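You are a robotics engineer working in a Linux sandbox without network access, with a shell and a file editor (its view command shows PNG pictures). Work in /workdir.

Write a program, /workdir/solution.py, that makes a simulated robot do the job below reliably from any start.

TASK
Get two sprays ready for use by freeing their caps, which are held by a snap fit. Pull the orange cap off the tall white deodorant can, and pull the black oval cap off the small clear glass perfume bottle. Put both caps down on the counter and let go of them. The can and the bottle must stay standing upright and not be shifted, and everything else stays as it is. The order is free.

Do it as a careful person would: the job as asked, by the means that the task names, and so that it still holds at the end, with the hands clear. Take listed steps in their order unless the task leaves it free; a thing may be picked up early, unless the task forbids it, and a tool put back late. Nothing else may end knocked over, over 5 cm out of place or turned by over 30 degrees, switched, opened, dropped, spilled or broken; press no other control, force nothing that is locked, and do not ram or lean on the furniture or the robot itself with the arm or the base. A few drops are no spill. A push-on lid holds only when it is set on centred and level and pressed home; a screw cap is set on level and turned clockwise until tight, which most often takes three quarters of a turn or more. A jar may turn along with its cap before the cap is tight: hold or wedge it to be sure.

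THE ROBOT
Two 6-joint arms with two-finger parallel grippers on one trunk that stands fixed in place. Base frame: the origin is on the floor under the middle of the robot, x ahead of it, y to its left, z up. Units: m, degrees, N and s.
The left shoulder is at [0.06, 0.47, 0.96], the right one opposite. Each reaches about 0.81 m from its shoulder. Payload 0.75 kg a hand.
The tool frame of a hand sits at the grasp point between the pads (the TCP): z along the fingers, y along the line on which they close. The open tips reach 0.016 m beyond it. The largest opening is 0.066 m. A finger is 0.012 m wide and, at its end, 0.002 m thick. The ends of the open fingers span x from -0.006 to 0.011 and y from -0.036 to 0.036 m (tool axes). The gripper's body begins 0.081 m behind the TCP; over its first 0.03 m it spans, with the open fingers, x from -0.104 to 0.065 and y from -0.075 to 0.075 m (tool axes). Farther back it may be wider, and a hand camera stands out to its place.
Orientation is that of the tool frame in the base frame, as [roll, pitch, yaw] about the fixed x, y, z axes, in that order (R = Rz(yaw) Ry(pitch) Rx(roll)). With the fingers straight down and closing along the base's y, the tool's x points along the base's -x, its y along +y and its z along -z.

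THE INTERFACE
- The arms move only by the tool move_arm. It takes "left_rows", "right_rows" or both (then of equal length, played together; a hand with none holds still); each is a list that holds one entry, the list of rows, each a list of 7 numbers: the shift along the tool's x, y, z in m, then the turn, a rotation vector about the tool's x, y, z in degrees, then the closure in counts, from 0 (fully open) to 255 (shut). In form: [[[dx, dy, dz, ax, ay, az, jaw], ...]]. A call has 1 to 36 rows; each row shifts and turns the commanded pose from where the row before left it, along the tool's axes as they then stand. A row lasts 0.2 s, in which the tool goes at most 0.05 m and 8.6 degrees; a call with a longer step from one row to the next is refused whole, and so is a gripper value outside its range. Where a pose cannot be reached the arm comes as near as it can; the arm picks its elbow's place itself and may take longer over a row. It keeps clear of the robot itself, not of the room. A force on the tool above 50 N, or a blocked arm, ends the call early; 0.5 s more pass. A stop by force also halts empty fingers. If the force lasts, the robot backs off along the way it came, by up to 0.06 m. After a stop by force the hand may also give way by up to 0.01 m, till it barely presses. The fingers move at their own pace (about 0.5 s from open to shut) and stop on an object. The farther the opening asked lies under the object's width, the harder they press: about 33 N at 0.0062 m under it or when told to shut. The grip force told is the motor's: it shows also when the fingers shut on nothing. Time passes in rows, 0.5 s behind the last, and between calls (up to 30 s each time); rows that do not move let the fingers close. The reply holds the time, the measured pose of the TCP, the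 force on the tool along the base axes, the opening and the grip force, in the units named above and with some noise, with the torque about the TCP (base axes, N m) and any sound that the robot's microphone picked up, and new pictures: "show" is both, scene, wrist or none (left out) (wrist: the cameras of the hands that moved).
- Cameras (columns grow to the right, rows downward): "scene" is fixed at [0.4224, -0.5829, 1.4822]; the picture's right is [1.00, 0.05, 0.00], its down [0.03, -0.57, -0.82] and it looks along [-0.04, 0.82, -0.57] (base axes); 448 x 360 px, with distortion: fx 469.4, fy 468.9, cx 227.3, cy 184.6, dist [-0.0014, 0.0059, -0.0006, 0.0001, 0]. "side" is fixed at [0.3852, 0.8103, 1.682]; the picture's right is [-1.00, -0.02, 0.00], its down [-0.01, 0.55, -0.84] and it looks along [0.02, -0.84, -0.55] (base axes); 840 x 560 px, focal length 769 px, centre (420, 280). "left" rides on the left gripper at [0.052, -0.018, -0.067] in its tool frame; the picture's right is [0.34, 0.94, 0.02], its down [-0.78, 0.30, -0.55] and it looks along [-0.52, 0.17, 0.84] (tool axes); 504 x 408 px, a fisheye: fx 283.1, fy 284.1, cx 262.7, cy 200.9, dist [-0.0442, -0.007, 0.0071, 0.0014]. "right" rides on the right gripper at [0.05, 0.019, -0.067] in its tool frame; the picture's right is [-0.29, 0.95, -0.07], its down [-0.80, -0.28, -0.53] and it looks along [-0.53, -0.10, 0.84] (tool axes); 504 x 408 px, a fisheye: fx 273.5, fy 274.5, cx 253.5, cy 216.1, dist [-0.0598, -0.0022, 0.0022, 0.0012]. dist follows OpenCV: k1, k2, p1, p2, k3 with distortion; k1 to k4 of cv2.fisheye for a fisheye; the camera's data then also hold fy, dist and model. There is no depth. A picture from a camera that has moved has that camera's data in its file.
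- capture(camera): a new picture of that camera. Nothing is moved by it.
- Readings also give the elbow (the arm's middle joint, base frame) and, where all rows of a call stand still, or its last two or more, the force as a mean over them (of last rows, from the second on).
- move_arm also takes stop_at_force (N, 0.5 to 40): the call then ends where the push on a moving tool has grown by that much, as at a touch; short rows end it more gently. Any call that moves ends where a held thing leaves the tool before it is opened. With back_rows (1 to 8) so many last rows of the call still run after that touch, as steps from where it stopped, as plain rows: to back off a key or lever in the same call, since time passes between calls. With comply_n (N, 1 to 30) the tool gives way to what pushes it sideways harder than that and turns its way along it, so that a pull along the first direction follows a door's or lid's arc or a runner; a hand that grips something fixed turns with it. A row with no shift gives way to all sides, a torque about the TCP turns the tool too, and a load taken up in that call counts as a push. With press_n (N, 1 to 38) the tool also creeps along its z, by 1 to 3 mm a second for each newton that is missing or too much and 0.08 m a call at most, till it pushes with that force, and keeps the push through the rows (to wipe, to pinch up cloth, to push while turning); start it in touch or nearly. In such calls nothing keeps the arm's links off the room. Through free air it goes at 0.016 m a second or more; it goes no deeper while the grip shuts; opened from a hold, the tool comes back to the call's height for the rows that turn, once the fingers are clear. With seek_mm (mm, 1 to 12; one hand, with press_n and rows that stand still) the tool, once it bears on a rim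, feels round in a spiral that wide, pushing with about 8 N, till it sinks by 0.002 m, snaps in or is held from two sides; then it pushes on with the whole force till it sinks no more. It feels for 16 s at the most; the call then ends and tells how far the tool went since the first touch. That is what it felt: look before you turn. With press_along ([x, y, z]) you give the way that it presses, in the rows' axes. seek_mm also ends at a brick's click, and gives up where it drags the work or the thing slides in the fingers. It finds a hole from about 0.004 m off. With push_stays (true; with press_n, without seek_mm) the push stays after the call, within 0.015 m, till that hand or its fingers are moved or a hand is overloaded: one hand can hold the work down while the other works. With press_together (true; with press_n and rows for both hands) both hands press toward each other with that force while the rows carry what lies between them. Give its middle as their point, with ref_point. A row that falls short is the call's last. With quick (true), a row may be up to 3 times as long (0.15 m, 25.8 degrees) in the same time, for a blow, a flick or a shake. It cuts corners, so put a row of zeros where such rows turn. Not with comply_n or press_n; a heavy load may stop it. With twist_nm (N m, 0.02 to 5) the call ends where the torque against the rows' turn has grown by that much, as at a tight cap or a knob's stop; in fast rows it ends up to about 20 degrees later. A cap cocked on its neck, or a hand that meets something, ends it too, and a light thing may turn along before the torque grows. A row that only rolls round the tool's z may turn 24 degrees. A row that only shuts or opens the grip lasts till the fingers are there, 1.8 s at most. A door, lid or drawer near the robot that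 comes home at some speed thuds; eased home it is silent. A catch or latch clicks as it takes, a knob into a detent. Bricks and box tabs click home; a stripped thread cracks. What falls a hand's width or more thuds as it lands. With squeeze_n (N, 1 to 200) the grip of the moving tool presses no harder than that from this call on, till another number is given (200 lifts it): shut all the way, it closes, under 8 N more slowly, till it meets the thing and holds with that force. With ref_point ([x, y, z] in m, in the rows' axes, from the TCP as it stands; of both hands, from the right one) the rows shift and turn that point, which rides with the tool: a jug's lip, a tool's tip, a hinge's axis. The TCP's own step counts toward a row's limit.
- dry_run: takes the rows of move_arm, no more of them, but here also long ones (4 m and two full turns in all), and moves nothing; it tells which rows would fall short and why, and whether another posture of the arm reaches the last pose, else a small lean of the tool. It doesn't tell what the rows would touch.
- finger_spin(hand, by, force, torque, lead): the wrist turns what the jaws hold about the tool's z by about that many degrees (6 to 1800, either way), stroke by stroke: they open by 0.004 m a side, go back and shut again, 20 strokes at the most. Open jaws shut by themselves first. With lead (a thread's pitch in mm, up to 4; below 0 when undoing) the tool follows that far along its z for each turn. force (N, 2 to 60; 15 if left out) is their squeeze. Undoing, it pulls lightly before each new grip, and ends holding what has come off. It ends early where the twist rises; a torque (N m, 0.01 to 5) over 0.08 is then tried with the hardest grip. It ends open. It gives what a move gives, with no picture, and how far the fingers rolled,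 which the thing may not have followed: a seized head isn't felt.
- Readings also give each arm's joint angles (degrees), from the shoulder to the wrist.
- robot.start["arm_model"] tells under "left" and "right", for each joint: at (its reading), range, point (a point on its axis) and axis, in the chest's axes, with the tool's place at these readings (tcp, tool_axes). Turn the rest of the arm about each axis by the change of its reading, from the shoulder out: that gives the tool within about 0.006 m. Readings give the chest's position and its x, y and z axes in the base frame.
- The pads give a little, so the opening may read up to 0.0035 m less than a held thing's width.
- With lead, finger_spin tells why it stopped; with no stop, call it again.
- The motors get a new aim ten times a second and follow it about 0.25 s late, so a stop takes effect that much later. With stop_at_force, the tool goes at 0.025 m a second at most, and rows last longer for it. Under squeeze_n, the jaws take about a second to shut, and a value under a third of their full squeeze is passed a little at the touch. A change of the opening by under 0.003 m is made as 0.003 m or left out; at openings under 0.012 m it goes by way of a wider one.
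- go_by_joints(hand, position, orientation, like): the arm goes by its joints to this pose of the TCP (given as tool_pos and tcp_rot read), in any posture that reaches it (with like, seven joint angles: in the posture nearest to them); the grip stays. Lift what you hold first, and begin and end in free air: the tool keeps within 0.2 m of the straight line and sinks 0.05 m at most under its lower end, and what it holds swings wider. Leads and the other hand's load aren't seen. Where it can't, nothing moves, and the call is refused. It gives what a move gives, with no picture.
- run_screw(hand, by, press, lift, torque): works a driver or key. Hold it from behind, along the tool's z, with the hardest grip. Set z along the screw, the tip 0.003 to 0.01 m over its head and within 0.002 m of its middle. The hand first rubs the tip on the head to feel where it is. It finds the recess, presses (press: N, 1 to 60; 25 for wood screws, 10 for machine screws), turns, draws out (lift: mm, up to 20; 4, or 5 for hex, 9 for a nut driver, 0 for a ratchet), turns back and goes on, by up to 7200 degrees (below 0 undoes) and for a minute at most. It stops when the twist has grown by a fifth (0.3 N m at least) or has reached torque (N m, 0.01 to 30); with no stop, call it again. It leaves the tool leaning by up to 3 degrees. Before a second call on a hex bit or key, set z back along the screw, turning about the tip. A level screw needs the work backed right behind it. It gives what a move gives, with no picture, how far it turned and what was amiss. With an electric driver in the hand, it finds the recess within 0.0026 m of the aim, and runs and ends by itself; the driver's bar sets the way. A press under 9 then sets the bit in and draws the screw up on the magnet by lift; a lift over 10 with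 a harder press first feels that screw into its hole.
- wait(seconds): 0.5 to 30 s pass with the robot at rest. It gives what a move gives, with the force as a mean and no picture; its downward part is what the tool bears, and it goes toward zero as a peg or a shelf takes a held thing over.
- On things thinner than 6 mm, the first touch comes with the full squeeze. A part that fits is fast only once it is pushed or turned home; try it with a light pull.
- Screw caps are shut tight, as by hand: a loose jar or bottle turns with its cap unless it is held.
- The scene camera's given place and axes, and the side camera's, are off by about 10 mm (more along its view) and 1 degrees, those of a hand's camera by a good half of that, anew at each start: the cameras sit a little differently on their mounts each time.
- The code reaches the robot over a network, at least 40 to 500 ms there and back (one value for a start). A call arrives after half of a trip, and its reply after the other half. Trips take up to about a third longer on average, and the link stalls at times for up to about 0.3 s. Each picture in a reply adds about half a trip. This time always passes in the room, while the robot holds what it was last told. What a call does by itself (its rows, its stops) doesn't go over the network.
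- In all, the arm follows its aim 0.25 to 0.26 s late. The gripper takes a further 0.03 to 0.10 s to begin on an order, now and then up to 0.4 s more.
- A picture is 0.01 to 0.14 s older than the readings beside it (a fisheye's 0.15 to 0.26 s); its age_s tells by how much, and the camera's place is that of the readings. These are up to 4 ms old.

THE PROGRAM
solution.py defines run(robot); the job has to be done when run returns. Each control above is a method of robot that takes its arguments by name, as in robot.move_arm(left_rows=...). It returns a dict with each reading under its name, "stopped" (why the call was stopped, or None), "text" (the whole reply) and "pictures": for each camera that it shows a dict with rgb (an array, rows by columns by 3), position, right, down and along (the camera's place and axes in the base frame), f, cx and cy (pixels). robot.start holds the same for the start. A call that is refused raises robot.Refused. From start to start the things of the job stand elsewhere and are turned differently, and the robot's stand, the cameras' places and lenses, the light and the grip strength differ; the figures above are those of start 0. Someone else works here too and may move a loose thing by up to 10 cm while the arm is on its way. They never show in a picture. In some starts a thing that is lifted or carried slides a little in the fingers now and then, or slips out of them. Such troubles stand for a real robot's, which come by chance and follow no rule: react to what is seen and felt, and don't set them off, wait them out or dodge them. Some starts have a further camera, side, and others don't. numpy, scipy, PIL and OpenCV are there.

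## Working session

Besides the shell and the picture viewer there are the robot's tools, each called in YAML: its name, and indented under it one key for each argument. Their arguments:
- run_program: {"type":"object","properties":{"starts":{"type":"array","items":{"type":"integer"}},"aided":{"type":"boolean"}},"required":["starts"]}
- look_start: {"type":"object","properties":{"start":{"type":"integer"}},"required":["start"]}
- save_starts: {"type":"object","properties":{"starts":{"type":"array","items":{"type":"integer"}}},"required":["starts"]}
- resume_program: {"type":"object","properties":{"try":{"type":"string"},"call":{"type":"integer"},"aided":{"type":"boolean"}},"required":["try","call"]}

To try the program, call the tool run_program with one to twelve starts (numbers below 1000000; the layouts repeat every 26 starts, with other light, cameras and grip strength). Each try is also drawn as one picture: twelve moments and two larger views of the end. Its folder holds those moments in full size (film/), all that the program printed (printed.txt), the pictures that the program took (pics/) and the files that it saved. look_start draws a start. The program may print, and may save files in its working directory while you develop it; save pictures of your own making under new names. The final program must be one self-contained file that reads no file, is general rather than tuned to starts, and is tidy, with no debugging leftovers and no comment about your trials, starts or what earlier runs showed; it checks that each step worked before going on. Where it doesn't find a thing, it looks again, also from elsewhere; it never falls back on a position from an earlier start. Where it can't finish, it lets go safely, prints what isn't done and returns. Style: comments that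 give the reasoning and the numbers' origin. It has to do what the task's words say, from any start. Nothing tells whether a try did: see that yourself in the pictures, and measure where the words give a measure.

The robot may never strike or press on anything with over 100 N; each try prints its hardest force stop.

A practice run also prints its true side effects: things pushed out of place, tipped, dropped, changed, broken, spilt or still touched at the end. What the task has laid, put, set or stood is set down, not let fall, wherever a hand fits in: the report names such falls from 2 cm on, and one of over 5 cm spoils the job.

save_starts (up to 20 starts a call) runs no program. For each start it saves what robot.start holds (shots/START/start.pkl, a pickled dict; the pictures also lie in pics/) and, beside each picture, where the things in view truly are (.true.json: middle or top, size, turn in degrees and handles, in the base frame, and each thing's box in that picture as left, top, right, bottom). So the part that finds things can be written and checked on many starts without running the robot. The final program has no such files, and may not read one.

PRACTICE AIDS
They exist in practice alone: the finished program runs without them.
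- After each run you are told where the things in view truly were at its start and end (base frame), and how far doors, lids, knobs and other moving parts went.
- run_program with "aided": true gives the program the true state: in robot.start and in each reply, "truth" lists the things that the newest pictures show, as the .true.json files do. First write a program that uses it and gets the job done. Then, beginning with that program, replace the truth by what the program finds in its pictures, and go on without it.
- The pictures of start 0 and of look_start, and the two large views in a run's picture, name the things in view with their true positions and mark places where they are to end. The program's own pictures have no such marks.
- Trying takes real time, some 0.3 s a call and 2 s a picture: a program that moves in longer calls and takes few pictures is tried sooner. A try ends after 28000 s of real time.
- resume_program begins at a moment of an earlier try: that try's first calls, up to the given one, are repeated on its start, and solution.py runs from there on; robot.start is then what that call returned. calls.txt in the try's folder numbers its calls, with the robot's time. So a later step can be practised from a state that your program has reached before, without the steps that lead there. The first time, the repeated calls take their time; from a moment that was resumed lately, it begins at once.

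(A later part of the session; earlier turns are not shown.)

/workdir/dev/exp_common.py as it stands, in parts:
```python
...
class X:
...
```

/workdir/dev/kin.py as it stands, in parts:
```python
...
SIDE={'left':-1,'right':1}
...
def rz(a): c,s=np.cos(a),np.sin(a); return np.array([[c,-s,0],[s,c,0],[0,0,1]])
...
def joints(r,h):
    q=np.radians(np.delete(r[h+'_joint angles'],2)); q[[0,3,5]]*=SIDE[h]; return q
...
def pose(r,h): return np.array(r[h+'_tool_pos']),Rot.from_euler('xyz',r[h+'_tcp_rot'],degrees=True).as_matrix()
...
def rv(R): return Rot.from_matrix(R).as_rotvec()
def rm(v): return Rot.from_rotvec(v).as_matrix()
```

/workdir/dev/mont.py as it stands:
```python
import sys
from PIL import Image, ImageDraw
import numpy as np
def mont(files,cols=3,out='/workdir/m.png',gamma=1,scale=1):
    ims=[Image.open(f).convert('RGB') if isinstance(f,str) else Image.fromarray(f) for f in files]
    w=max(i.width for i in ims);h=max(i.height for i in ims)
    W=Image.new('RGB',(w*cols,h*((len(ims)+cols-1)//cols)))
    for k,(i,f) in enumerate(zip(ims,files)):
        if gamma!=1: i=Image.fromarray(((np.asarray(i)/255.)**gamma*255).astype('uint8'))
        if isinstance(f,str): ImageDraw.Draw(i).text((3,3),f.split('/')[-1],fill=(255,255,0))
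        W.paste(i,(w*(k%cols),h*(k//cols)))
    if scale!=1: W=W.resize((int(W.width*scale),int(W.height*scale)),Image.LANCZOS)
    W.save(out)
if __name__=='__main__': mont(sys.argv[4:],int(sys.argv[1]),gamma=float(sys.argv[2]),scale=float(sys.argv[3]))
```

View /workdir/m.png

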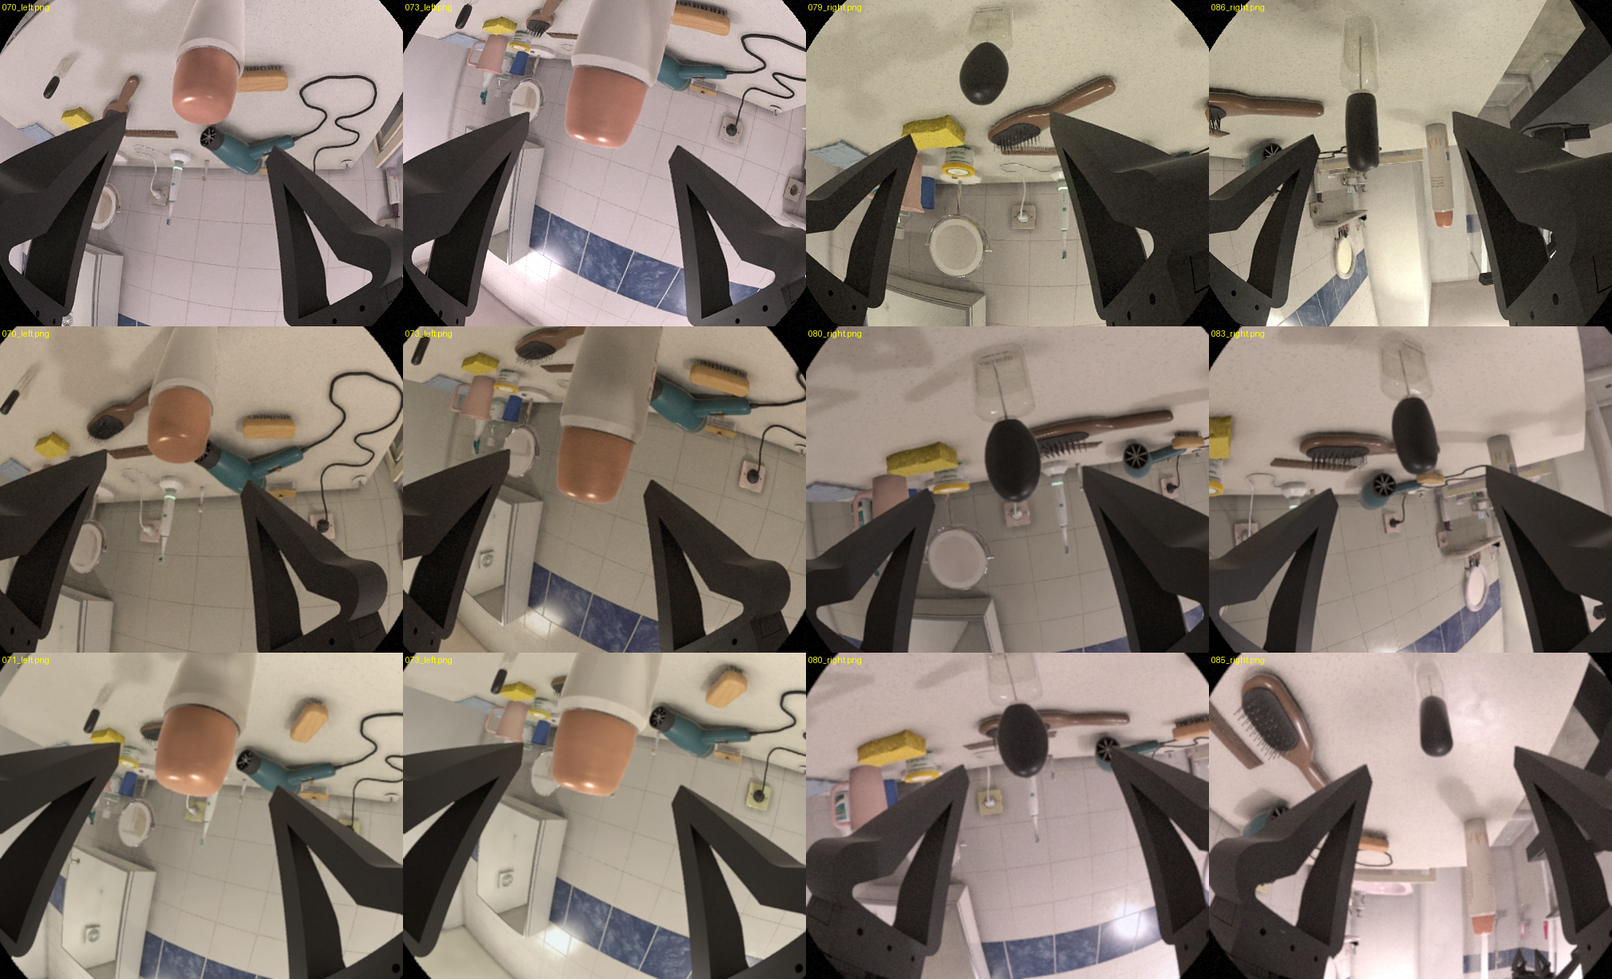

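```bash
cd /workdir/dev
cat > cam.py <<'E'
from kin import *
import glob,json
np.set_printoptions(precision=2,suppress=True,linewidth=200)
class View:
    def __init__(s,pic):
        s.rgb=np.ascontiguousarray(pic['rgb']); s.pos=np.array(pic['position'],float)
        u,_,vt=np.linalg.svd(np.array([pic['right'],pic['down'],pic['along']],float).T); s.rot=u@vt
        s.f=np.array([pic['f'],pic.get('fy',pic['f'])]); s.c=np.array([pic['cx'],pic['cy']]); s.fish=pic.get('model')=='fisheye'; s.k=np.array(pic.get('dist',np.zeros(5)))
    def bend(s,t):
        k=s.k;t2=t*t; return t*(1+t2*(k[0]+t2*(k[1]+t2*(k[2]+t2*k[3]))))
    def pix(s,P):
        if s.fish:
            r=np.hypot(P[...,0],P[...,1])+1e-12; return P[...,:2]*(s.bend(np.arctan2(r,P[...,2]))/r)[...,None]*s.f+s.c
        xy=P[...,:2]/P[...,2:]; r2=(xy**2).sum(-1,keepdims=True)
        return xy*(1+s.k[0]*r2+s.k[1]*r2*r2)*s.f+s.c
    def project(s,P): return s.pix((np.asarray(P)-s.pos)@s.rot)
    def rays(s,uv):
        xy=(np.asarray(uv,float)-s.c)/s.f; r=np.linalg.norm(xy,axis=-1,keepdims=True)+1e-12; t=r.copy()
        for _ in range(8): t=t*r/(s.bend(t) if s.fish else t*(1+s.k[0]*t**2+s.k[1]*t**4))
        if not s.fish: t=np.arctan(t)
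        return np.concatenate([xy/r*np.sin(t),np.cos(t)],-1)
def truth(s):
    T={}
    for f in glob.glob(f'/workdir/shots/{s}/pics/*.true.json'):
        for t in json.load(open(f))['things']: T[t['name']]=t
    return T
def segs(v):
    g=cv2.cvtColor(v.rgb,cv2.COLOR_RGB2GRAY).astype(np.float32)
    l=np.log(g+10); e=np.clip(128+400*(l-cv2.GaussianBlur(l,(0,0),4)),0,255).astype(np.uint8)
    S=cv2.createLineSegmentDetector().detect(e)[0].reshape(-1,2,2)
    dark=cv2.dilate((cv2.GaussianBlur(g,(0,0),2)<0.45*np.percentile(g,75)).astype(np.uint8),np.ones((21,21)))
    m=S.mean(1).astype(int).clip(0,np.array(g.shape[::-1])-1); L=np.linalg.norm(S[:,0]-S[:,1],axis=1)
    return S[(L>12)&(dark[m[:,1],m[:,0]]==0)]
def manhattan(v):
    S=segs(v); a=v.rays(S)@v.rot.T; n=np.cross(a[:,0],a[:,1]); L=np.linalg.norm(n,axis=1); n/=L[:,None]
    mid=a.sum(1); mid/=np.linalg.norm(mid,axis=1)[:,None]; sn=np.sqrt(1-mid**2).clip(.25)
    sig=np.hypot(0.4/(L*v.f[0]),0.006)
    g=np.radians(np.arange(-9,9.1,1.5)); G=np.stack(np.meshgrid(g,g,np.radians(np.arange(-15,15.1,1.5))),-1).reshape(-1,3)
    Rs=Rot.from_rotvec(G).as_matrix()
    e=(np.abs(np.einsum('gij,nj->gni',Rs,n))/sn).min(-1)/np.hypot(sig,.015)
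    R=Rs[(np.exp(-e**2/2)@L).argmax()]
    for it in range(15):
        m=n@R.T; k=(np.abs(m)/sn).argmin(1); i=np.arange(len(k)); s=sn[i,k]*sig; e=m[i,k]/s
        J=np.cross(m,np.eye(3)[k])/s[:,None]; w=1/(1+(e/2)**2)**2
        H=J.T@(w[:,None]*J)+np.eye(3)*100; R=rm(-np.linalg.solve(H,J.T@(w*e)))@R
    return R,np.degrees(np.sqrt(np.diag(np.linalg.inv(H)))),(w>.4).sum(),len(w)
E
python3 -c "
from cam import *
for f in sorted(glob.glob('../runs/008*/log.pkl'))[:3]:
    L=pickle.load(open(f,'rb')); print(f)
    for h in ['scene','side','left','right']:
      for tag,qc,r in L:
        if h in r['pictures']:
            v=View(r['pictures'][h]); R,sd,n,N=manhattan(v); w=np.degrees(rv(R))
            print(tag,h,w,sd,n,N,*((pose(r,h)[1].T@w,np.degrees(joints(r,h)).round()) if h in SIDE else ()))
"
```

```text
../runs/008_start14/log.pkl
start scene [ 0.46  0.81 -0.24] [0.44 0.44 0.34] 15 61
start side [ 0.13 -0.2   0.71] [0.1  0.14 0.11] 164 358
start left [1.97 1.43 3.94] [0.12 0.22 0.07] 141 249 [-1.89  1.36 -4.  ] [ 40. -14.  89.  -0. 107.  40.]
can left [0.24 0.08 3.27] [0.13 0.2  0.29] 70 196 [-1.69  0.21 -2.8 ] [-37.  19.  53.   0.  80.  -0.]
can left [0.23 0.06 3.36] [0.14 0.2  0.34] 75 186 [-1.78  0.2  -2.86] [-37.  22.  55.   0.  73.  -0.]
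can left [-0.13  0.81  0.87] [0.13 0.2  0.42] 82 164 [-0.23  0.57 -1.03] [-37.  10.  87.  -0.  36.   0.]
can left [-0.75  1.09  0.82] [0.11 0.16 0.22] 101 193 [-0.14  0.42 -1.49] [-37.   5. 103.  -1.  10.   1.]
can left [-0.78  1.13  0.61] [0.11 0.17 0.23] 105 196 [ 0.06  0.43 -1.44] [-37.  -4. 110.  -1.  12.   1.]
start right [ 1.39 -0.55 -2.37] [0.17 0.18 0.11] 81 148 [-1.4  -0.52  2.37] [ 60.  10.  60.   0. 111.  59.]
bot right [ 2.75 -1.2  -1.1 ] [0.14 0.29 0.22] 57 137 [-1.75 -1.42  2.26] [ 49.   2.  89. -22.  69.  48.]
bot right [ 2.6  -0.22 -5.19] [0.15 0.21 0.4 ] 52 116 [ 0.34 -0.43  5.79] [ 44.  11.  93. -23.  54.  48.]
bot right [ 2.92  0.86 -0.69] [0.12 0.24 0.18] 68 144 [-1.23  0.64  2.79] [ 52.   8. 115. -71.  40.  98.]
bot right [ 3.07  0.01 -2.54] [0.17 0.26 0.47] 65 146 [ 0.18 -1.75  3.58] [ 35.   1. 120.  -0.  11.   1.]
bot right [ 1.92  1.07 -3.1 ] [0.17 0.15 0.16] 85 154 [ 1.1  -1.13  3.45] [ 22.   4. 115.  59.  34. -81.]
bot right [ 2.03 -0.2  -2.94] [0.19 0.22 0.17] 40 96 [ 0.18 -1.89  3.04] [ 30.  15.  85.  11.  64. -34.]
bot right [ 1.23  0.55 -2.98] [0.23 0.12 0.26] 50 106 [ 0.56 -1.31  2.95] [ 26.  23.  72.  19.  78. -72.]
bot right [ 0.02  2.06 -1.1 ] [0.23 0.12 0.2 ] 54 118 [-0.31 -0.24  2.3 ] [  12.   24.   91.   58.   72. -106.]
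bot right [ 0.14  1.59 -1.57] [0.19 0.15 0.16] 61 126 [ 0.35 -0.36  2.18] [   7.   23.   90.   57.   77. -106.]
../runs/008_start17/log.pkl
start scene [-0.59 -0.19  6.38] [0.35 0.13 0.13] 72 157
start side [-0.43  0.14  5.88] [0.1  0.33 0.11] 88 145
start left [-0.63  1.06  2.86] [0.13 0.16 0.09] 143 262 [ 0.65  1.08 -2.85] [-60.  21.  42.  -0. 118. -60.]
can left [-0.76 -0.27  3.53] [0.11 0.2  0.15] 87 225 [-1.35 -0.7  -3.29] [-42.   9.  66.   0.  76.  -0.]
can left [-0.51  0.18  4.15] [0.1  0.21 0.14] 86 219 [-1.61 -0.2  -3.86] [-42.  12.  70.   0.  68.  -0.]
can left [-0.15 -0.37  5.01] [0.12 0.18 0.16] 81 198 [-3.78 -0.37 -3.29] [-42.   2.  96.  -0.  35.   0.]
can left [ 0.22 -0.68  5.76] [0.1  0.16 0.22] 104 196 [-5.39 -0.36 -2.12] [-42.  -3. 112.  -2.   9.   3.]
can left [ 0.02 -0.74  6.15] [0.1  0.18 0.21] 112 225 [-5.72 -0.51 -2.33] [-42. -12. 117.  -1.  12.   1.]
start right [ 1.32 -2.34  4.49] [0.15 0.14 0.13] 78 157 [-1.29 -2.38 -4.48] [ 50.  10.  59.   0. 112.  50.]
bot right [ 1.9  -1.84  4.32] [0.13 0.33 0.31] 68 146 [-3.64 -2.01 -2.91] [ 43.   6.  84. -20.  69.  43.]
bot right [ 1.85 -2.21  3.75] [0.12 0.35 0.45] 80 139 [-3.31 -2.34 -2.43] [ 39.  15.  87. -20.  55.  44.]
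bot right [ 2.   -0.23  6.91] [0.13 0.27 0.25] 74 139 [-6.71 -0.5  -2.57] [ 46.  11. 110. -68.  36.  92.]
bot right [ 1.74 -1.46  5.17] [0.17 0.23 0.25] 60 132 [-4.23 -2.17 -3.04] [ 30.   6. 114.  12.  14. -14.]
bot right [ 1.33 -0.77  3.54] [0.17 0.16 0.16] 67 149 [-2.68 -1.51 -2.32] [ 18.   9. 107.  56.  37. -79.]
bot right [ 0.85 -1.46  4.73] [0.21 0.17 0.21] 43 114 [-0.78 -1.43 -4.75] [ 26.  21.  75.  11.  68. -35.]
bot right [ 0.43 -0.96  4.81] [0.22 0.13 0.27] 56 103 [-0.68 -0.27 -4.87] [ 23.  31.  60.  19.  84. -72.]
bot right [-0.19  0.16  4.45] [0.19 0.14 0.16] 52 87 [-3.7   0.35 -2.45] [   9.   30.   80.   57.   76. -103.]
bot right [-0.2   0.08  4.29] [0.18 0.16 0.17] 48 92 [-3.55  0.43 -2.4 ] [   5.   29.   80.   56.   80. -102.]
../runs/008_start21/log.pkl
start scene [-0.4  -0.38  2.43] [0.7  0.61 0.26] 26 53
start side [-0.33  0.04  3.4 ] [0.33 0.11 0.11] 138 235
start left [-0.43 -1.25  3.91] [0.21 0.18 0.12] 90 184 [ 0.46 -1.21 -3.92] [-60.  25.  36.  -0. 119. -60.]
can left [-0.55 -0.49  4.25] [0.15 0.24 0.19] 57 152 [-1.97 -0.74 -3.76] [-41.   9.  67.   0.  75.  -0.]
can left [-0.77 -0.67  4.  ] [0.15 0.28 0.25] 57 161 [-1.85 -1.02 -3.55] [-41.  13.  69.   0.  68.  -0.]
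can left [-1.29 -1.23  5.8 ] [0.15 0.21 0.34] 61 134 [-4.16 -1.8  -4.03] [-41.   2.  97.  -0.  34.   0.]
can left [-1.04 -0.32  3.68] [0.14 0.21 0.23] 69 165 [-3.   -0.94 -2.21] [-41.  -2. 112.  -1.   8.   1.]
can left [-0.95 -0.6   4.1 ] [0.15 0.23 0.24] 67 172 [-3.5  -1.08 -2.15] [-41. -12. 117.  -0.  12.   0.]
start right [5.02 5.2  3.78] [0.18 0.19 0.1 ] 94 170 [-5.    5.15 -3.88] [ 60.  21.  44.  -0. 116.  60.]
bot right [5.55 5.9  4.32] [0.15 0.16 0.12] 70 168 [-7.48  5.24 -0.87] [ 53.   4.  87. -23.  70.  51.]
bot right [ 6.    4.32 -0.05] [0.14 0.23 0.7 ] 55 141 [-5.58  3.65  3.21] [ 48.  13.  91. -24.  56.  52.]
bot right [ 4.65  5.33 -1.02] [0.1  0.23 0.31] 83 160 [-2.36  4.89  4.65] [ 57.  10. 112. -69.  43.  98.]
bot right [ 5.91  3.24 -2.33] [0.12 0.18 0.45] 105 183 [-2.75 -0.83  6.53] [ 40.   2. 119. -17.  12.  20.]
bot right [ 5.22  2.47 -2.64] [0.13 0.13 0.18] 115 190 [-1.06 -3.41  5.25] [ 27.   4. 115.  58.  31. -78.]
bot right [6.25 3.38 0.05] [0.14 0.16 0.19] 58 117 [-5.68 -3.83  1.87] [ 34.  16.  83.  10.  64. -30.]
bot right [5.64 2.8  0.95] [0.26 0.11 0.2 ] 56 109 [-2.41 -5.89 -0.27] [ 30.  24.  72.  18.  78. -68.]
bot right [ 5.12  1.31 -1.69] [0.2  0.12 0.16] 83 153 [ 0.8  -5.29  1.47] [  16.   24.   92.   59.   69. -105.]
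bot right [ 5.67  0.82 -1.81] [0.19 0.11 0.13] 73 152 [ 1.14 -5.81  1.05] [  12.   21.   92.   58.   74. -104.]
```

```bash
cd /workdir/dev; python3 -c "
from cam import *
from mont import mont
from PIL import Image
def crop(f,cx,cy,h=66,g=.7):
    a=np.asarray(Image.open(f).convert('RGB').crop((cx-h,cy-h,cx+h,cy+h)).resize((396,396),Image.BICUBIC))/255.
    return (a**g*255).astype('uint8')
P='../runs/008_start5/pics/'; Q='../runs/008_start14/pics/'; S='../runs/006_start0/pics/'
mont([crop(P+'073_left.png',255,125),crop(P+'086_right.png',192,150),crop(Q+'080_right.png',258,160),crop(Q+'080_right.png',250,80),crop(P+'073_left.png',130,180,g=.5),crop(P+'073_left.png',360,225,g=.5),crop(S+'011_left.png',252,204,204),crop(S+'012_right.png',252,204,204)],4)
"
```

```text
(no output)
```

View /workdir/m.png

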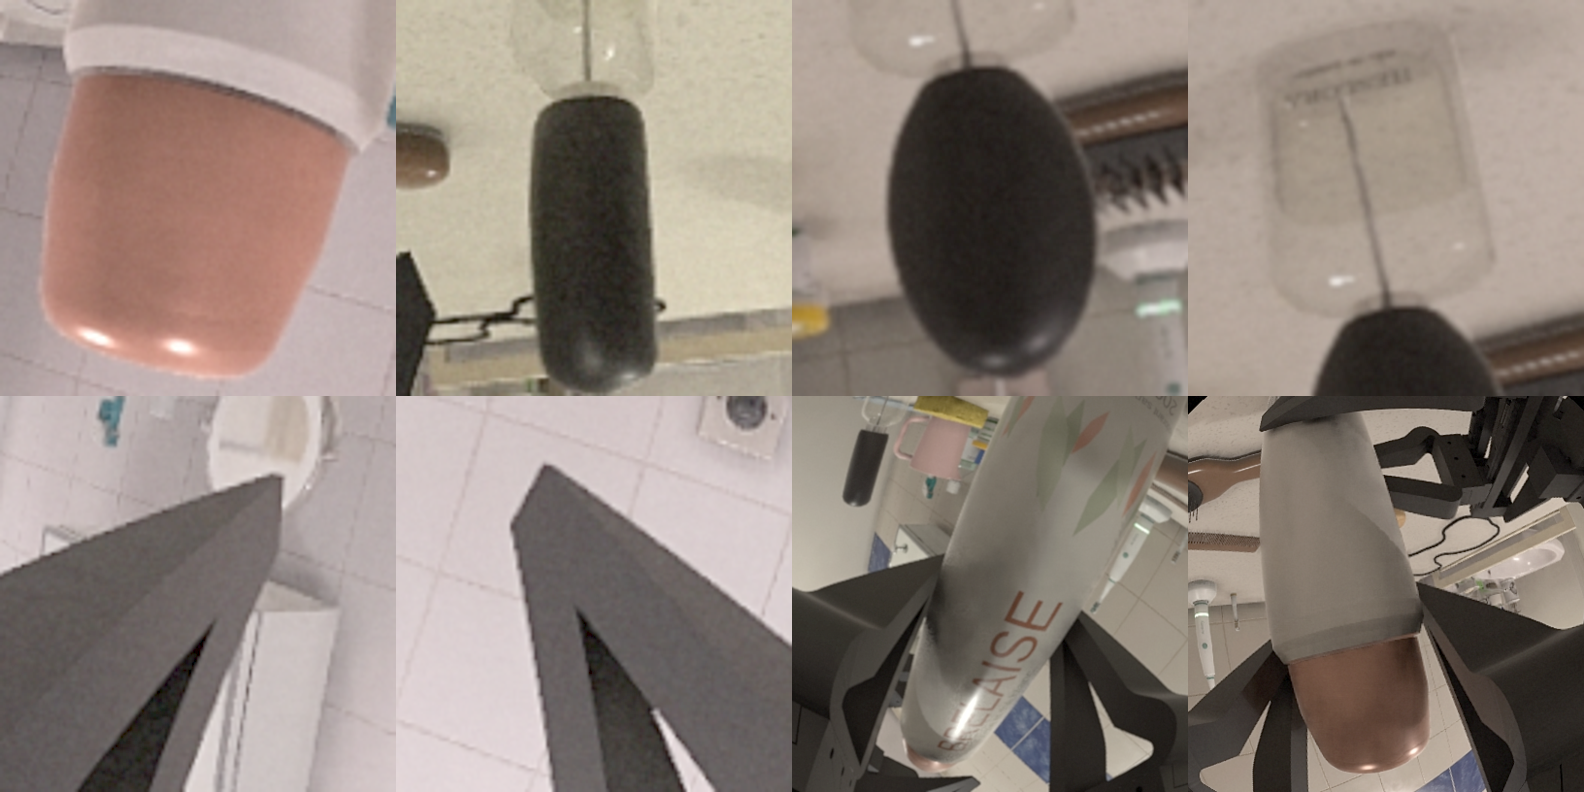

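```bash
cd /workdir/dev; cat >> cam.py <<'E'
def sample(img,uv):
    uv=np.asarray(uv,np.float32); sh=uv.shape[:-1]; m=uv.reshape(-1,sh[-1],2)
    out=np.concatenate([cv2.remap(img,m[i:i+30000],None,cv2.INTER_LINEAR,borderMode=cv2.BORDER_REPLICATE) for i in range(0,len(m),30000)])
    return out.reshape(sh+img.shape[2:])
def find_edges(field,uv,nrm,reach):
    t=np.arange(-reach-1,reach+1.01,.5); pr=sample(field,uv[:,None]+t[:,None]*nrm[:,None])
    d=pr[:,:-4]-pr[:,4:]; t=t[2:-2]
    k=(d*np.exp(-.5*(t/reach)**2))[:,1:-1].argmax(1)+1; i=np.arange(len(k)); a,b,c=d[i,k-1],d[i,k],d[i,k+1]
    off=t[k]+np.clip(.25*(c-a)/np.maximum(2*b-a-c,1e-6),-.5,.5)
    return uv+off[:,None]*nrm,b
def gray(v): return cv2.cvtColor(v.rgb,cv2.COLOR_RGB2GRAY).astype(np.float32)
E
cat > fitfinger.py <<'E'
from cam import *
from scipy.optimize import least_squares
from mont import mont
V=[]
for s in range(36):
    st=pickle.load(open(f'../shots/{s}/start.pkl','rb'))
    for h in SIDE:
        v=View(st['pictures'][h]); p,R=pose(st,h); v.tp=R.T@(v.pos-p); v.tR=R.T@v.rot; v.h=h; g=gray(v); v.field=-np.minimum(g/np.percentile(g,80),.6).astype(np.float32); V.append(v)
print([ (np.mean([v.tp for v in V if v.h==h],0)*1e3,np.std([v.tp for v in V if v.h==h],0)*1e3) for h in SIDE])
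def edges(m):
    # m: tip far x, tip near x, far x at z=-45, ridge y at tip, ridge x,y at z=-20, inner y at -45
    E=np.array([[[m[2],m[6],-45],[m[0],33,16]],[[m[0],33,16],[m[1],33,16+m[7]]],[[m[1],m[3],16],[m[4],m[5],-20]]])/1e3
    P=[];D=[]
    for sg in (1,-1):
        for (a,b),n in zip(E*[1,sg,1],(14,5,12)):
            for t in np.linspace(0,1,n+2)[1:-1]: P.append(a+t*(b-a)); D.append(sg*(b-a)*.01)
    return np.array(P),np.array(D)
def proj(v,x,P): return v.pix((P-v.tp-x[:3]*1e-3)@v.tR@rm(np.radians(x[3:])))
def normals(v,x,P,D):
    uv=proj(v,x,P); d=proj(v,x,P+D)-uv; d/=np.linalg.norm(d,axis=1)[:,None]; return uv,np.c_[d[:,1],-d[:,0]]
m=np.array([-6,6,-22,35,16,48,33,0.])
for rnd in range(4):
    P,D=edges(m)
    for v in V:
        if rnd<2:
            uv,n=normals(v,np.zeros(6),P,D); g=np.arange(-12,12.1,1.5); G=np.stack(np.meshgrid(g,g,g),-1).reshape(-1,3)
            U=v.pix((P-v.tp-G[:,None]*1e-3)@v.tR); f=cv2.GaussianBlur(v.field,(0,0),3)
            v.x=np.r_[G[(sample(f,U-4*n)-sample(f,U+4*n)).mean(1).argmax()],0,0,0]
        for reach in (10,5,3)[min(rnd,1):]:
            uv,n=normals(v,v.x,P,D); e,st=find_edges(v.field,uv,n,reach); v.e,v.n,v.w=e,n,np.clip(st/.1,0,1)
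            res=lambda x,P,v:np.r_[((proj(v,x,P)-v.e)*v.n).sum(1)*v.w/.3,x[:3]/4,x[3:]/.45]
            v.x=least_squares(res,v.x,loss='soft_l1',f_scale=2,args=(P,v)).x
    def full(z):
        P,_=edges(z[:8]); return np.concatenate([res(z[8+6*i:14+6*i],P,v) for i,v in enumerate(V)])
    from scipy.sparse import lil_matrix
    N=len(P)+6; Sp=lil_matrix((N*len(V),8+6*len(V))); Sp[:,:8]=1
    for i in range(len(V)): Sp[N*i:N*i+N,8+6*i:14+6*i]=1
    o=least_squares(full,np.r_[m,np.concatenate([v.x for v in V])],loss='soft_l1',f_scale=2,jac_sparsity=Sp,max_nfev=40,x_scale='jac')
    m=o.x[:8]; X=o.x[8:].reshape(-1,6)
    for v,x in zip(V,X): v.x=x
    print(m,np.median(np.abs(o.fun))*.3,X[::2].mean(0),X[1::2].mean(0),X.std(0))
print(np.sort(np.abs(o.fun.reshape(len(V),-1)).mean(1)*.3)[-10:]); print(X[:8])
ims=[]
for v in V[2:4]:
    im=v.rgb.copy()
    for u in proj(v,v.x,edges(m)[0]): cv2.circle(im,tuple(np.round(u).astype(int)),1,(0,255,0),-1)
    ims.append(im)
mont(ims,2)
E
time python3 fitfinger.py
```

```text
[(array([ 50.43, -14.35, -62.86]), array([3.26, 3.14, 1.78])), (array([ 49.77,  13.88, -64.21]), array([3.15, 3.94, 1.91]))]
[ -2.51   9.88 -19.21  36.04  17.2   51.73  35.07  -4.1 ] 0.22891224280563924 [-1.    3.34  4.87  0.12 -0.7   0.15] [-0.13 -0.86  7.83  0.1   0.51  0.05] [4.28 4.49 4.72 0.57 1.41 0.43]
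[ -2.32   8.96 -24.39  37.64  16.18  53.43  38.86  -7.56] 0.15318475487460145 [-0.38  1.5   1.68  0.02  0.04  0.18] [ 0.47  0.03  5.18  0.04  0.22 -0.09] [4.74 3.84 5.46 0.4  0.58 0.39]
[ -1.91   8.89 -24.74  36.36  16.08  52.28  39.32  -9.61] 0.14574826039710503 [-0.3   0.93 -0.2  -0.01  0.28  0.1 ] [ 0.49  0.67  3.46 -0.03 -0.07  0.02] [4.77 3.8  5.71 0.39 0.55 0.38]
[ -1.58   8.8  -24.08  34.95  16.11  50.64  39.17 -11.33] 0.1474046461019059 [-0.31  0.73 -1.81 -0.04  0.37 -0.  ] [ 0.46  0.98  1.72 -0.05 -0.17  0.17] [4.75 3.84 5.81 0.37 0.53 0.39]
[0.28 0.29 0.29 0.29 0.29 0.3  0.34 0.36 0.39 0.62]
[[ 2.76 -0.62 -4.   -0.25  1.08 -0.6 ]
 [ 1.26  3.08  3.64  0.01 -0.54  0.27]
 [ 3.31  1.45 -4.57 -0.32  0.4   0.61]
 [ 0.23 -0.7   5.68  0.33 -0.43  0.  ]
 [-3.16  2.36 -9.73 -0.    1.   -0.19]
 [ 1.88  2.38 -1.06 -0.14 -0.39  0.86]
 [-0.88  2.53 -3.36  0.26  0.28 -0.11]
 [ 4.96  7.55 -3.42  0.35 -0.45  0.05]]
real	0m11.239s
user	0m10.871s
sys	0m0.620s
```

View /workdir/m.png

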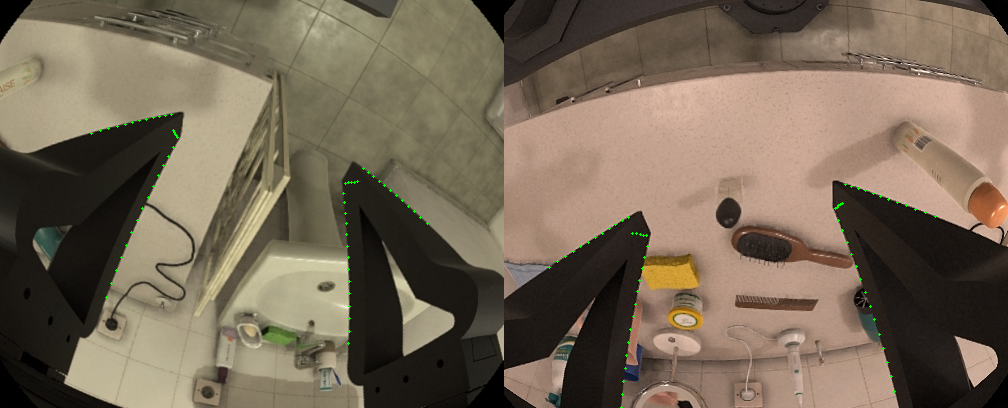

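```bash
cd /workdir/dev; sed -i 's/\[\[m\[0\],33,16\],\[m\[1\],33,16+m\[7\]\]\],\[\[m\[1\],m\[3\],16\]/[[m[0],m[7],16],[m[1],m[7],16]],[[m[1],m[3],16]/; s/\[\[\[m\[2\],m\[6\],-45\],\[m\[0\],33,16\]\]/[[[m[2],m[6],-45],[m[0],m[7],16]]/; s/^m=np.array.*/m=np.array([-2.5,8,-20,35,17,52,35,33.])/; s/range(4):/range(6):/' fitfinger.py; sed -i 's/^mont(ims,2)/mont([i[60:330,60:440] for i in ims],2,scale=1.5)/' fitfinger.py; python3 fitfinger.py
```

```text
[(array([ 50.43, -14.35, -62.86]), array([3.26, 3.14, 1.78])), (array([ 49.77,  13.88, -64.21]), array([3.15, 3.94, 1.91]))]
[ -1.74   8.98 -24.62  35.1   16.01  51.66  39.45  33.27] 0.186383128683489 [ 0.02  0.81 -1.37 -0.1   0.22 -0.03] [ 0.68  1.09  2.38 -0.11 -0.15  0.18] [4.83 3.79 5.97 0.41 0.63 0.4 ]
[  0.07   9.19 -22.27  33.9   16.52  49.47  38.06  32.  ] 0.13990889595161893 [-0.5   1.31 -1.24 -0.    0.26  0.07] [ 0.22  0.34  2.46 -0.   -0.04  0.1 ] [4.67 3.52 5.9  0.38 0.39 0.38]
[  0.21   9.27 -22.07  33.85  16.61  49.39  37.95  31.91] 0.13532145459819214 [-0.47  1.37 -1.07 -0.02  0.25  0.07] [ 0.25  0.28  2.64 -0.03 -0.02  0.1 ] [4.65 3.51 5.89 0.37 0.38 0.38]
[  0.22   9.28 -22.06  33.85  16.62  49.4   37.95  31.91] 0.13721744442576392 [-0.46  1.38 -1.05 -0.02  0.24  0.07] [ 0.25  0.27  2.66 -0.03 -0.02  0.09] [4.65 3.51 5.89 0.37 0.37 0.38]
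[  0.23   9.3  -22.04  33.84  16.63  49.41  37.95  31.9 ] 0.13632104360592387 [-0.45  1.38 -1.04 -0.02  0.24  0.07] [ 0.26  0.27  2.67 -0.03 -0.02  0.09] [4.65 3.51 5.89 0.37 0.37 0.38]
[  0.24   9.3  -22.03  33.84  16.64  49.4   37.94  31.9 ] 0.13803460482254987 [-0.45  1.38 -1.04 -0.02  0.24  0.07] [ 0.26  0.27  2.67 -0.03 -0.02  0.1 ] [4.65 3.51 5.89 0.37 0.37 0.38]
[0.24 0.25 0.25 0.26 0.26 0.27 0.28 0.28 0.28 0.31]
[[ 2.58  0.37 -3.19 -0.21  0.94 -0.41]
 [ 1.13  2.06  4.56  0.01 -0.36  0.14]
 [ 3.03  2.09 -3.57 -0.27  0.25  0.62]
 [ 0.01 -1.34  6.61  0.29 -0.26 -0.03]
 [-3.23  3.18 -8.54 -0.1   0.86 -0.09]
 [ 1.78  1.15 -0.5  -0.02 -0.09  0.7 ]
 [-0.93  3.17 -2.95  0.38  0.16 -0.04]
 [ 4.8   6.06 -2.37  0.35 -0.08 -0.15]]
```

View /workdir/m.png

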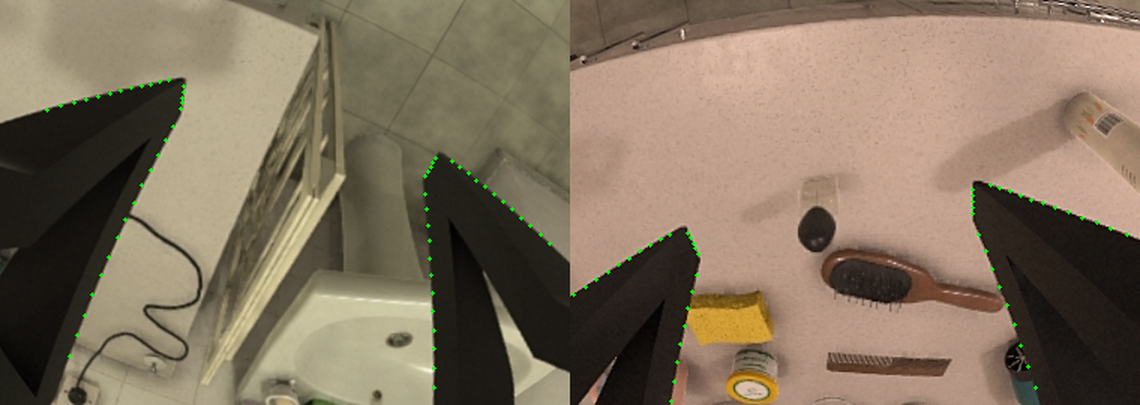

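```bash
cd /workdir/dev
cat > caps.py <<'E'
from cam import *
def rings(prof,n=2.0,k=40):
    a=np.linspace(0,2*np.pi,k,endpoint=False); c,s=np.cos(a),np.sin(a); r=(np.abs(c)**n+np.abs(s)**n)**(-1/n)
    return np.concatenate([np.c_[w*r*c,t*r*s,np.full(k,z)] for z,w,t in prof])*1e-3
OZ=np.array([-17.5,-8,2,8,12,14.5,16.3,17.5]); OR=np.array([19.3,19.2,18.3,17.2,16,14.5,12,7])
BZ=np.array([-22.5,-20,-16,-10,-3,4,10,15,19,21.5,22.5]); BA=np.array([7,9.5,12,14.6,16,15.8,14.3,12,8.6,4.8,1]); BB=np.array([7,8.3,8.8,9,9,9,9,8.6,7.5,5,1])
MODEL={'can':rings(np.c_[OZ,OR,OR]),'bot':rings(np.c_[BZ,BA,BB],2.3)}
HEIGHT={'can':.1965,'bot':.078}
import os
if os.path.exists('model.pkl'): MODEL=pickle.load(open('model.pkl','rb'))
def fields(v):
    g=gray(v); white=np.percentile(g,85); rgb=cv2.GaussianBlur(v.rgb.astype(np.float32),(0,0),.7)
    br=g>.7*white; rgb=rgb/np.median(rgb[br]/g[br,None],0)/white
    o=np.log((rgb[...,0]+.12)/(rgb[...,1]+.12))
    v.lum=(g/white).astype(np.float32); v.o=o; v.wb=rgb
    v.field={'can':np.clip(o/.3,0,1.2).astype(np.float32),'bot':np.clip((.8-v.lum)/.55,0,1.1).astype(np.float32)}
def across(d):
    e1=np.cross(d,[0,0,1.]); e1/=np.linalg.norm(e1,axis=-1,keepdims=True)+1e-12; return e1,np.cross(e1,d)
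def propose(v,kind,lo,hi,keep=4):
    F=cv2.GaussianBlur(v.field[kind],(0,0),.8); H,W=F.shape; C=[]
    for rng in .06*1.09**np.arange(44):
        step=max(1.,.003*v.f[0]/rng); uv=np.stack(np.meshgrid(np.arange(2,W-2,step),np.arange(2,H-2,step)),-1).reshape(-1,2)
        if rng<np.linalg.norm(v.pos-np.clip(v.pos,lo,hi)) or rng>np.linalg.norm(np.maximum(abs(v.pos-lo),abs(v.pos-hi))): continue
        uv=uv[F[uv[:,1].astype(int),uv[:,0].astype(int)]>.55]
        d=v.rays(uv)@v.rot.T
        r=np.clip(((lo[2]+hi[2])/2-v.pos[2])/d[:,2],rng/1.045,rng*1.045) if rng>.3 else np.full(len(d),rng)
        P=v.pos+r[:,None]*d; C.append(P[((P>lo)&(P<hi)).all(1)])
    C=np.concatenate(C)
    if not len(C): return []
    d=C-v.pos; rng=np.linalg.norm(d,axis=1); e1,e2=across(d/rng[:,None]); a=np.linspace(0,2*np.pi,16,endpoint=False)
    U=(e1[:,None]*np.cos(a)[:,None]+e2[:,None]*np.sin(a)[:,None]*.6); U/=np.linalg.norm(U,axis=-1,keepdims=True)
    ok=(sample(F,v.project(C[:,None]+.029*U))<.5).mean(1)>.45; C,U,rng=C[ok],U[ok],rng[ok]
    if not len(C): return []
    gap=np.maximum(.0028,1.3*rng/v.f[0])[:,None,None]; S=[]
    yaws=np.radians([0,45,90,135] if kind=='bot' else [0])
    for y in yaws:
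        M=(MODEL[kind][::2]@rz(y).T).astype(np.float32); rim=C[:,None]+M[(U.astype(np.float32)@M.T).argmax(-1)]
        S.append(np.clip(sample(F,v.project(rim-gap*U))-sample(F,v.project(rim+gap*U)),-.1,.7).mean(1))
    S=np.array(S); y=yaws[S.argmax(0)]; S=S.max(0); out=[]; uv=v.project(C)
    while len(out)<keep and S.max()>.2:
        k=S.argmax(); out.append((C[k],y[k],S[k])); S[np.linalg.norm(uv-uv[k],axis=1)<.015*v.f[0]/rng[k]]=0
    return out
def outline(v,M,c,n=48):
    P=M+c-v.pos; d=(c-v.pos)/np.linalg.norm(c-v.pos); xy=P@np.array(across(d)).T/(P@d)[:,None]
    k=cv2.convexHull((xy*1e3).astype(np.float32),returnPoints=False)[:,0]; k=np.r_[k,k[0]]
    s=np.r_[0,np.cumsum(np.linalg.norm(np.diff(xy[k],axis=0),axis=1))]; t=np.linspace(0,s[-1],n,endpoint=False)
    rim=np.stack([np.interp(t,s,M[k,i]) for i in range(3)],1); uv=v.project(rim+c)
    tg=np.roll(uv,-1,0)-np.roll(uv,1,0); nr=np.c_[tg[:,1],-tg[:,0]]; nr/=np.linalg.norm(nr,axis=1)[:,None]
    return rim,uv,nr*np.sign(((uv-uv.mean(0))*nr).sum())
def fit(v,kind,c,yaw,z=None):
    c=c.copy(); c0=c.copy(); y0=yaw; px=v.f[0]/np.linalg.norm(c-v.pos)
    if z is not None: c0[2]=z
    for reach in (.005,.004,.003,.002,.002,.0015,.0015,.0015):
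        rim,uv,n=outline(v,MODEL[kind]@rz(yaw).T,c); reach=max(2,reach*px)
        e,st=find_edges(v.field[kind],uv,n,reach); r=((e-uv)*n).sum(1)
        J=np.stack([((v.project(rim+c+1e-4*d)-uv)*n).sum(1)/1e-4 for d in [*np.eye(3),np.cross([0,0,1],rim)*(kind=='bot')]],1)
        w=np.clip(st/.25,0,1)**2/(1+(r/(.3*reach))**2)**2/.7**2
        pr=1/np.array([.1,.1,.015,.7])**2; Hs=J.T@(w[:,None]*J)+np.diag(pr)
        d=np.linalg.solve(Hs,J.T@(w*r)+pr*np.r_[c0-c,y0-yaw]); c+=d[:3]; yaw+=np.clip(d[3],-.3,.3)
    good=(np.exp(-.5*(r/max(.5,.0005*px))**2)*np.clip(st/.25,0,1)).mean()
    return dict(c=c,yaw=yaw,good=good,e=e,n=n,w=w,sd=np.sqrt(np.diag(np.linalg.inv(Hs))),uv=uv)
def find(v,kind,lo,hi,keep=4):
    out=[]
    for c,y,s in propose(v,kind,lo,hi,keep):
        out.append(max((dict(fit(v,kind,c,y+dy,(lo[2]+hi[2])/2),s=s) for dy in (np.radians([0,45,90,135]) if kind=='bot' else [0])),key=lambda f:f['good']))
    return sorted(out,key=lambda f:-f['good'])
NAME={'can':'deodorant cap','bot':'black perfume cap'}
E
cat > fitshape.py <<'E'
from caps import *
import caps,time
from scipy.optimize import least_squares
from scipy.sparse import lil_matrix
from mont import mont
ims=[]
for kind in ('can','bot'):
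    V=[]
    for f in sorted(glob.glob('../runs/008*/log.pkl')):
        L=pickle.load(open(f,'rb')); T={t['name']:t for t in L[0][2]['truth']}[NAME[kind]]
        for tag,qc,r in L:
            if tag==kind:
                v=View(list(r['pictures'].values())[0]); w=rv(manhattan(v)[0]); R=manhattan(v)[0]; v.rot=rz(-w[2])@R@v.rot; fields(v); c=np.array(T['centre'])
                v.fit=find(v,kind,c-[.05,.05,.03],c+[.05,.05,.03],1)[0]; v.ty=np.radians(T['yaw']); v.fit=fit(v,kind,v.fit['c'],v.ty); V.append(v)
    print(np.array([v.fit['good'] for v in V]))
    if kind=='can': m=OR*1.; shape=lambda m:rings(np.c_[OZ,m,m])
    else: m=np.r_[BA,BB,2.3]; shape=lambda m:rings(np.c_[BZ,m[:11],m[11:22]],m[22])
    m0=m.copy(); K=len(m)
    for rnd in range(4):
        for v in V:
            F=v.fit; a=v.rays(F['e'])@v.rot.T; b=v.rays(F['e']+F['n'][:,::-1]*[1,-1])@v.rot.T; N=np.cross(a,b); N/=np.linalg.norm(N,axis=1)[:,None]
            v.N=N*-np.sign(N@(F['c']-v.pos))[:,None]
        def res(z):
            M=shape(z[:K]); out=[]
            for v,x in zip(V,z[K:].reshape(-1,4)):
                d=x[:3]*1e-3-v.pos; out+=[((v.N@rz(x[3])@M.T).max(1)+v.N@d)/np.linalg.norm(d)*v.f[0]*np.minimum(v.fit['w'],.5)**.25,[(x[3]-v.ty)/.05]]
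            return np.concatenate(out+[(z[:K]-m0)*.5])
        Sp=lil_matrix((49*len(V)+K,K+4*len(V))); Sp[:,:K]=1
        for i in range(len(V)): Sp[49*i:49*i+49,K+4*i:K+4*i+4]=1
        o=least_squares(res,np.r_[m,np.concatenate([np.r_[v.fit['c']*1e3,v.fit['yaw']] for v in V])],loss='soft_l1',f_scale=.5,jac_sparsity=Sp,max_nfev=30,x_scale='jac')
        m=o.x[:K]; MODEL[kind]=shape(m)
        for v,x in zip(V,o.x[K:].reshape(-1,4)): v.fit=fit(v,kind,x[:3]*1e-3,x[3])
    print(m,np.median(np.abs(o.fun))); print(np.array([v.fit['good'] for v in V]))
    if kind=='bot': print(np.degrees([v.fit['yaw']-v.ty for v in V]).reshape(4,-1)); print(np.degrees([v.fit['sd'][3] for v in V])[:9])
    print(np.array([(v.fit['c']-V[k-1].fit['c'])*1e3 for k,v in enumerate(V)])[(4 if kind=='can' else 8)::(5 if kind=='can' else 9)])
pickle.dump(MODEL,open('model.pkl','wb'))
E
time python3 fitshape.py
```

```text
[0.85 0.85 0.84 0.91 0.88 0.84 0.76 0.81 0.91 0.89 0.85 0.9  0.79 0.87 0.84 0.77 0.83 0.87 0.9  0.88]
[18.94 18.88 18.   16.91 16.05 14.73 12.2   4.43] 0.23196746873281485
[0.89 0.85 0.88 0.92 0.89 0.87 0.8  0.88 0.91 0.94 0.88 0.91 0.82 0.89 0.88 0.86 0.87 0.9  0.92 0.91]
[[-0.54 -0.83 -0.69]
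 [-0.02  1.13 -0.1 ]
 [-0.64  0.68  0.6 ]
 [-0.59 -0.75  0.74]]
[0.79 0.83 0.9  0.85 0.89 0.92 0.92 0.87 0.89 0.7  0.84 0.91 0.55 0.91 0.91 0.82 0.82 0.78 0.71 0.88 0.86 0.87 0.95 0.89 0.91 0.88 0.85 0.74 0.89 0.91 0.9  0.59 0.88 0.9  0.9  0.9 ]
[ 7.62  9.44 12.05 14.31 15.35 15.03 13.63 11.28  8.23  4.15  0.98  7.75  8.59  8.72  8.77  8.69  8.56  8.78  8.83  8.13  4.52  0.84  2.01] 0.13421188532539707
[0.97 0.98 0.94 0.9  0.91 0.99 0.98 0.95 0.96 0.96 0.92 0.92 0.53 0.94 0.98 0.96 0.96 0.93 0.97 0.96 0.92 0.88 0.98 0.98 0.98 0.94 0.93 0.98 0.98 0.93 0.93 0.58 0.99 0.98 0.93 0.96]
[[  2.93   2.6   -4.21   3.29   4.13   2.65   1.56   2.84   2.4 ]
 [  1.53  -0.15   2.73 -25.07   2.33   0.75   0.26  -0.8   -1.45]
 [  3.26   2.74   0.33   4.29   6.54   2.94   1.54   8.06   5.44]
 [ -2.31  -4.14  -5.76  -7.72 -30.54  -5.04  -4.14  -4.02  -5.55]]
[2.95 1.92 4.9  1.84 1.01 1.05 1.83 2.12 2.85]
[[-1.18  0.06  0.14]
 [-1.4   1.09 -0.21]
 [-1.85 -0.32  0.63]
 [ 1.99 -0.58  1.09]]
real	0m16.507s
user	0m23.315s
sys	0m0.226s
```

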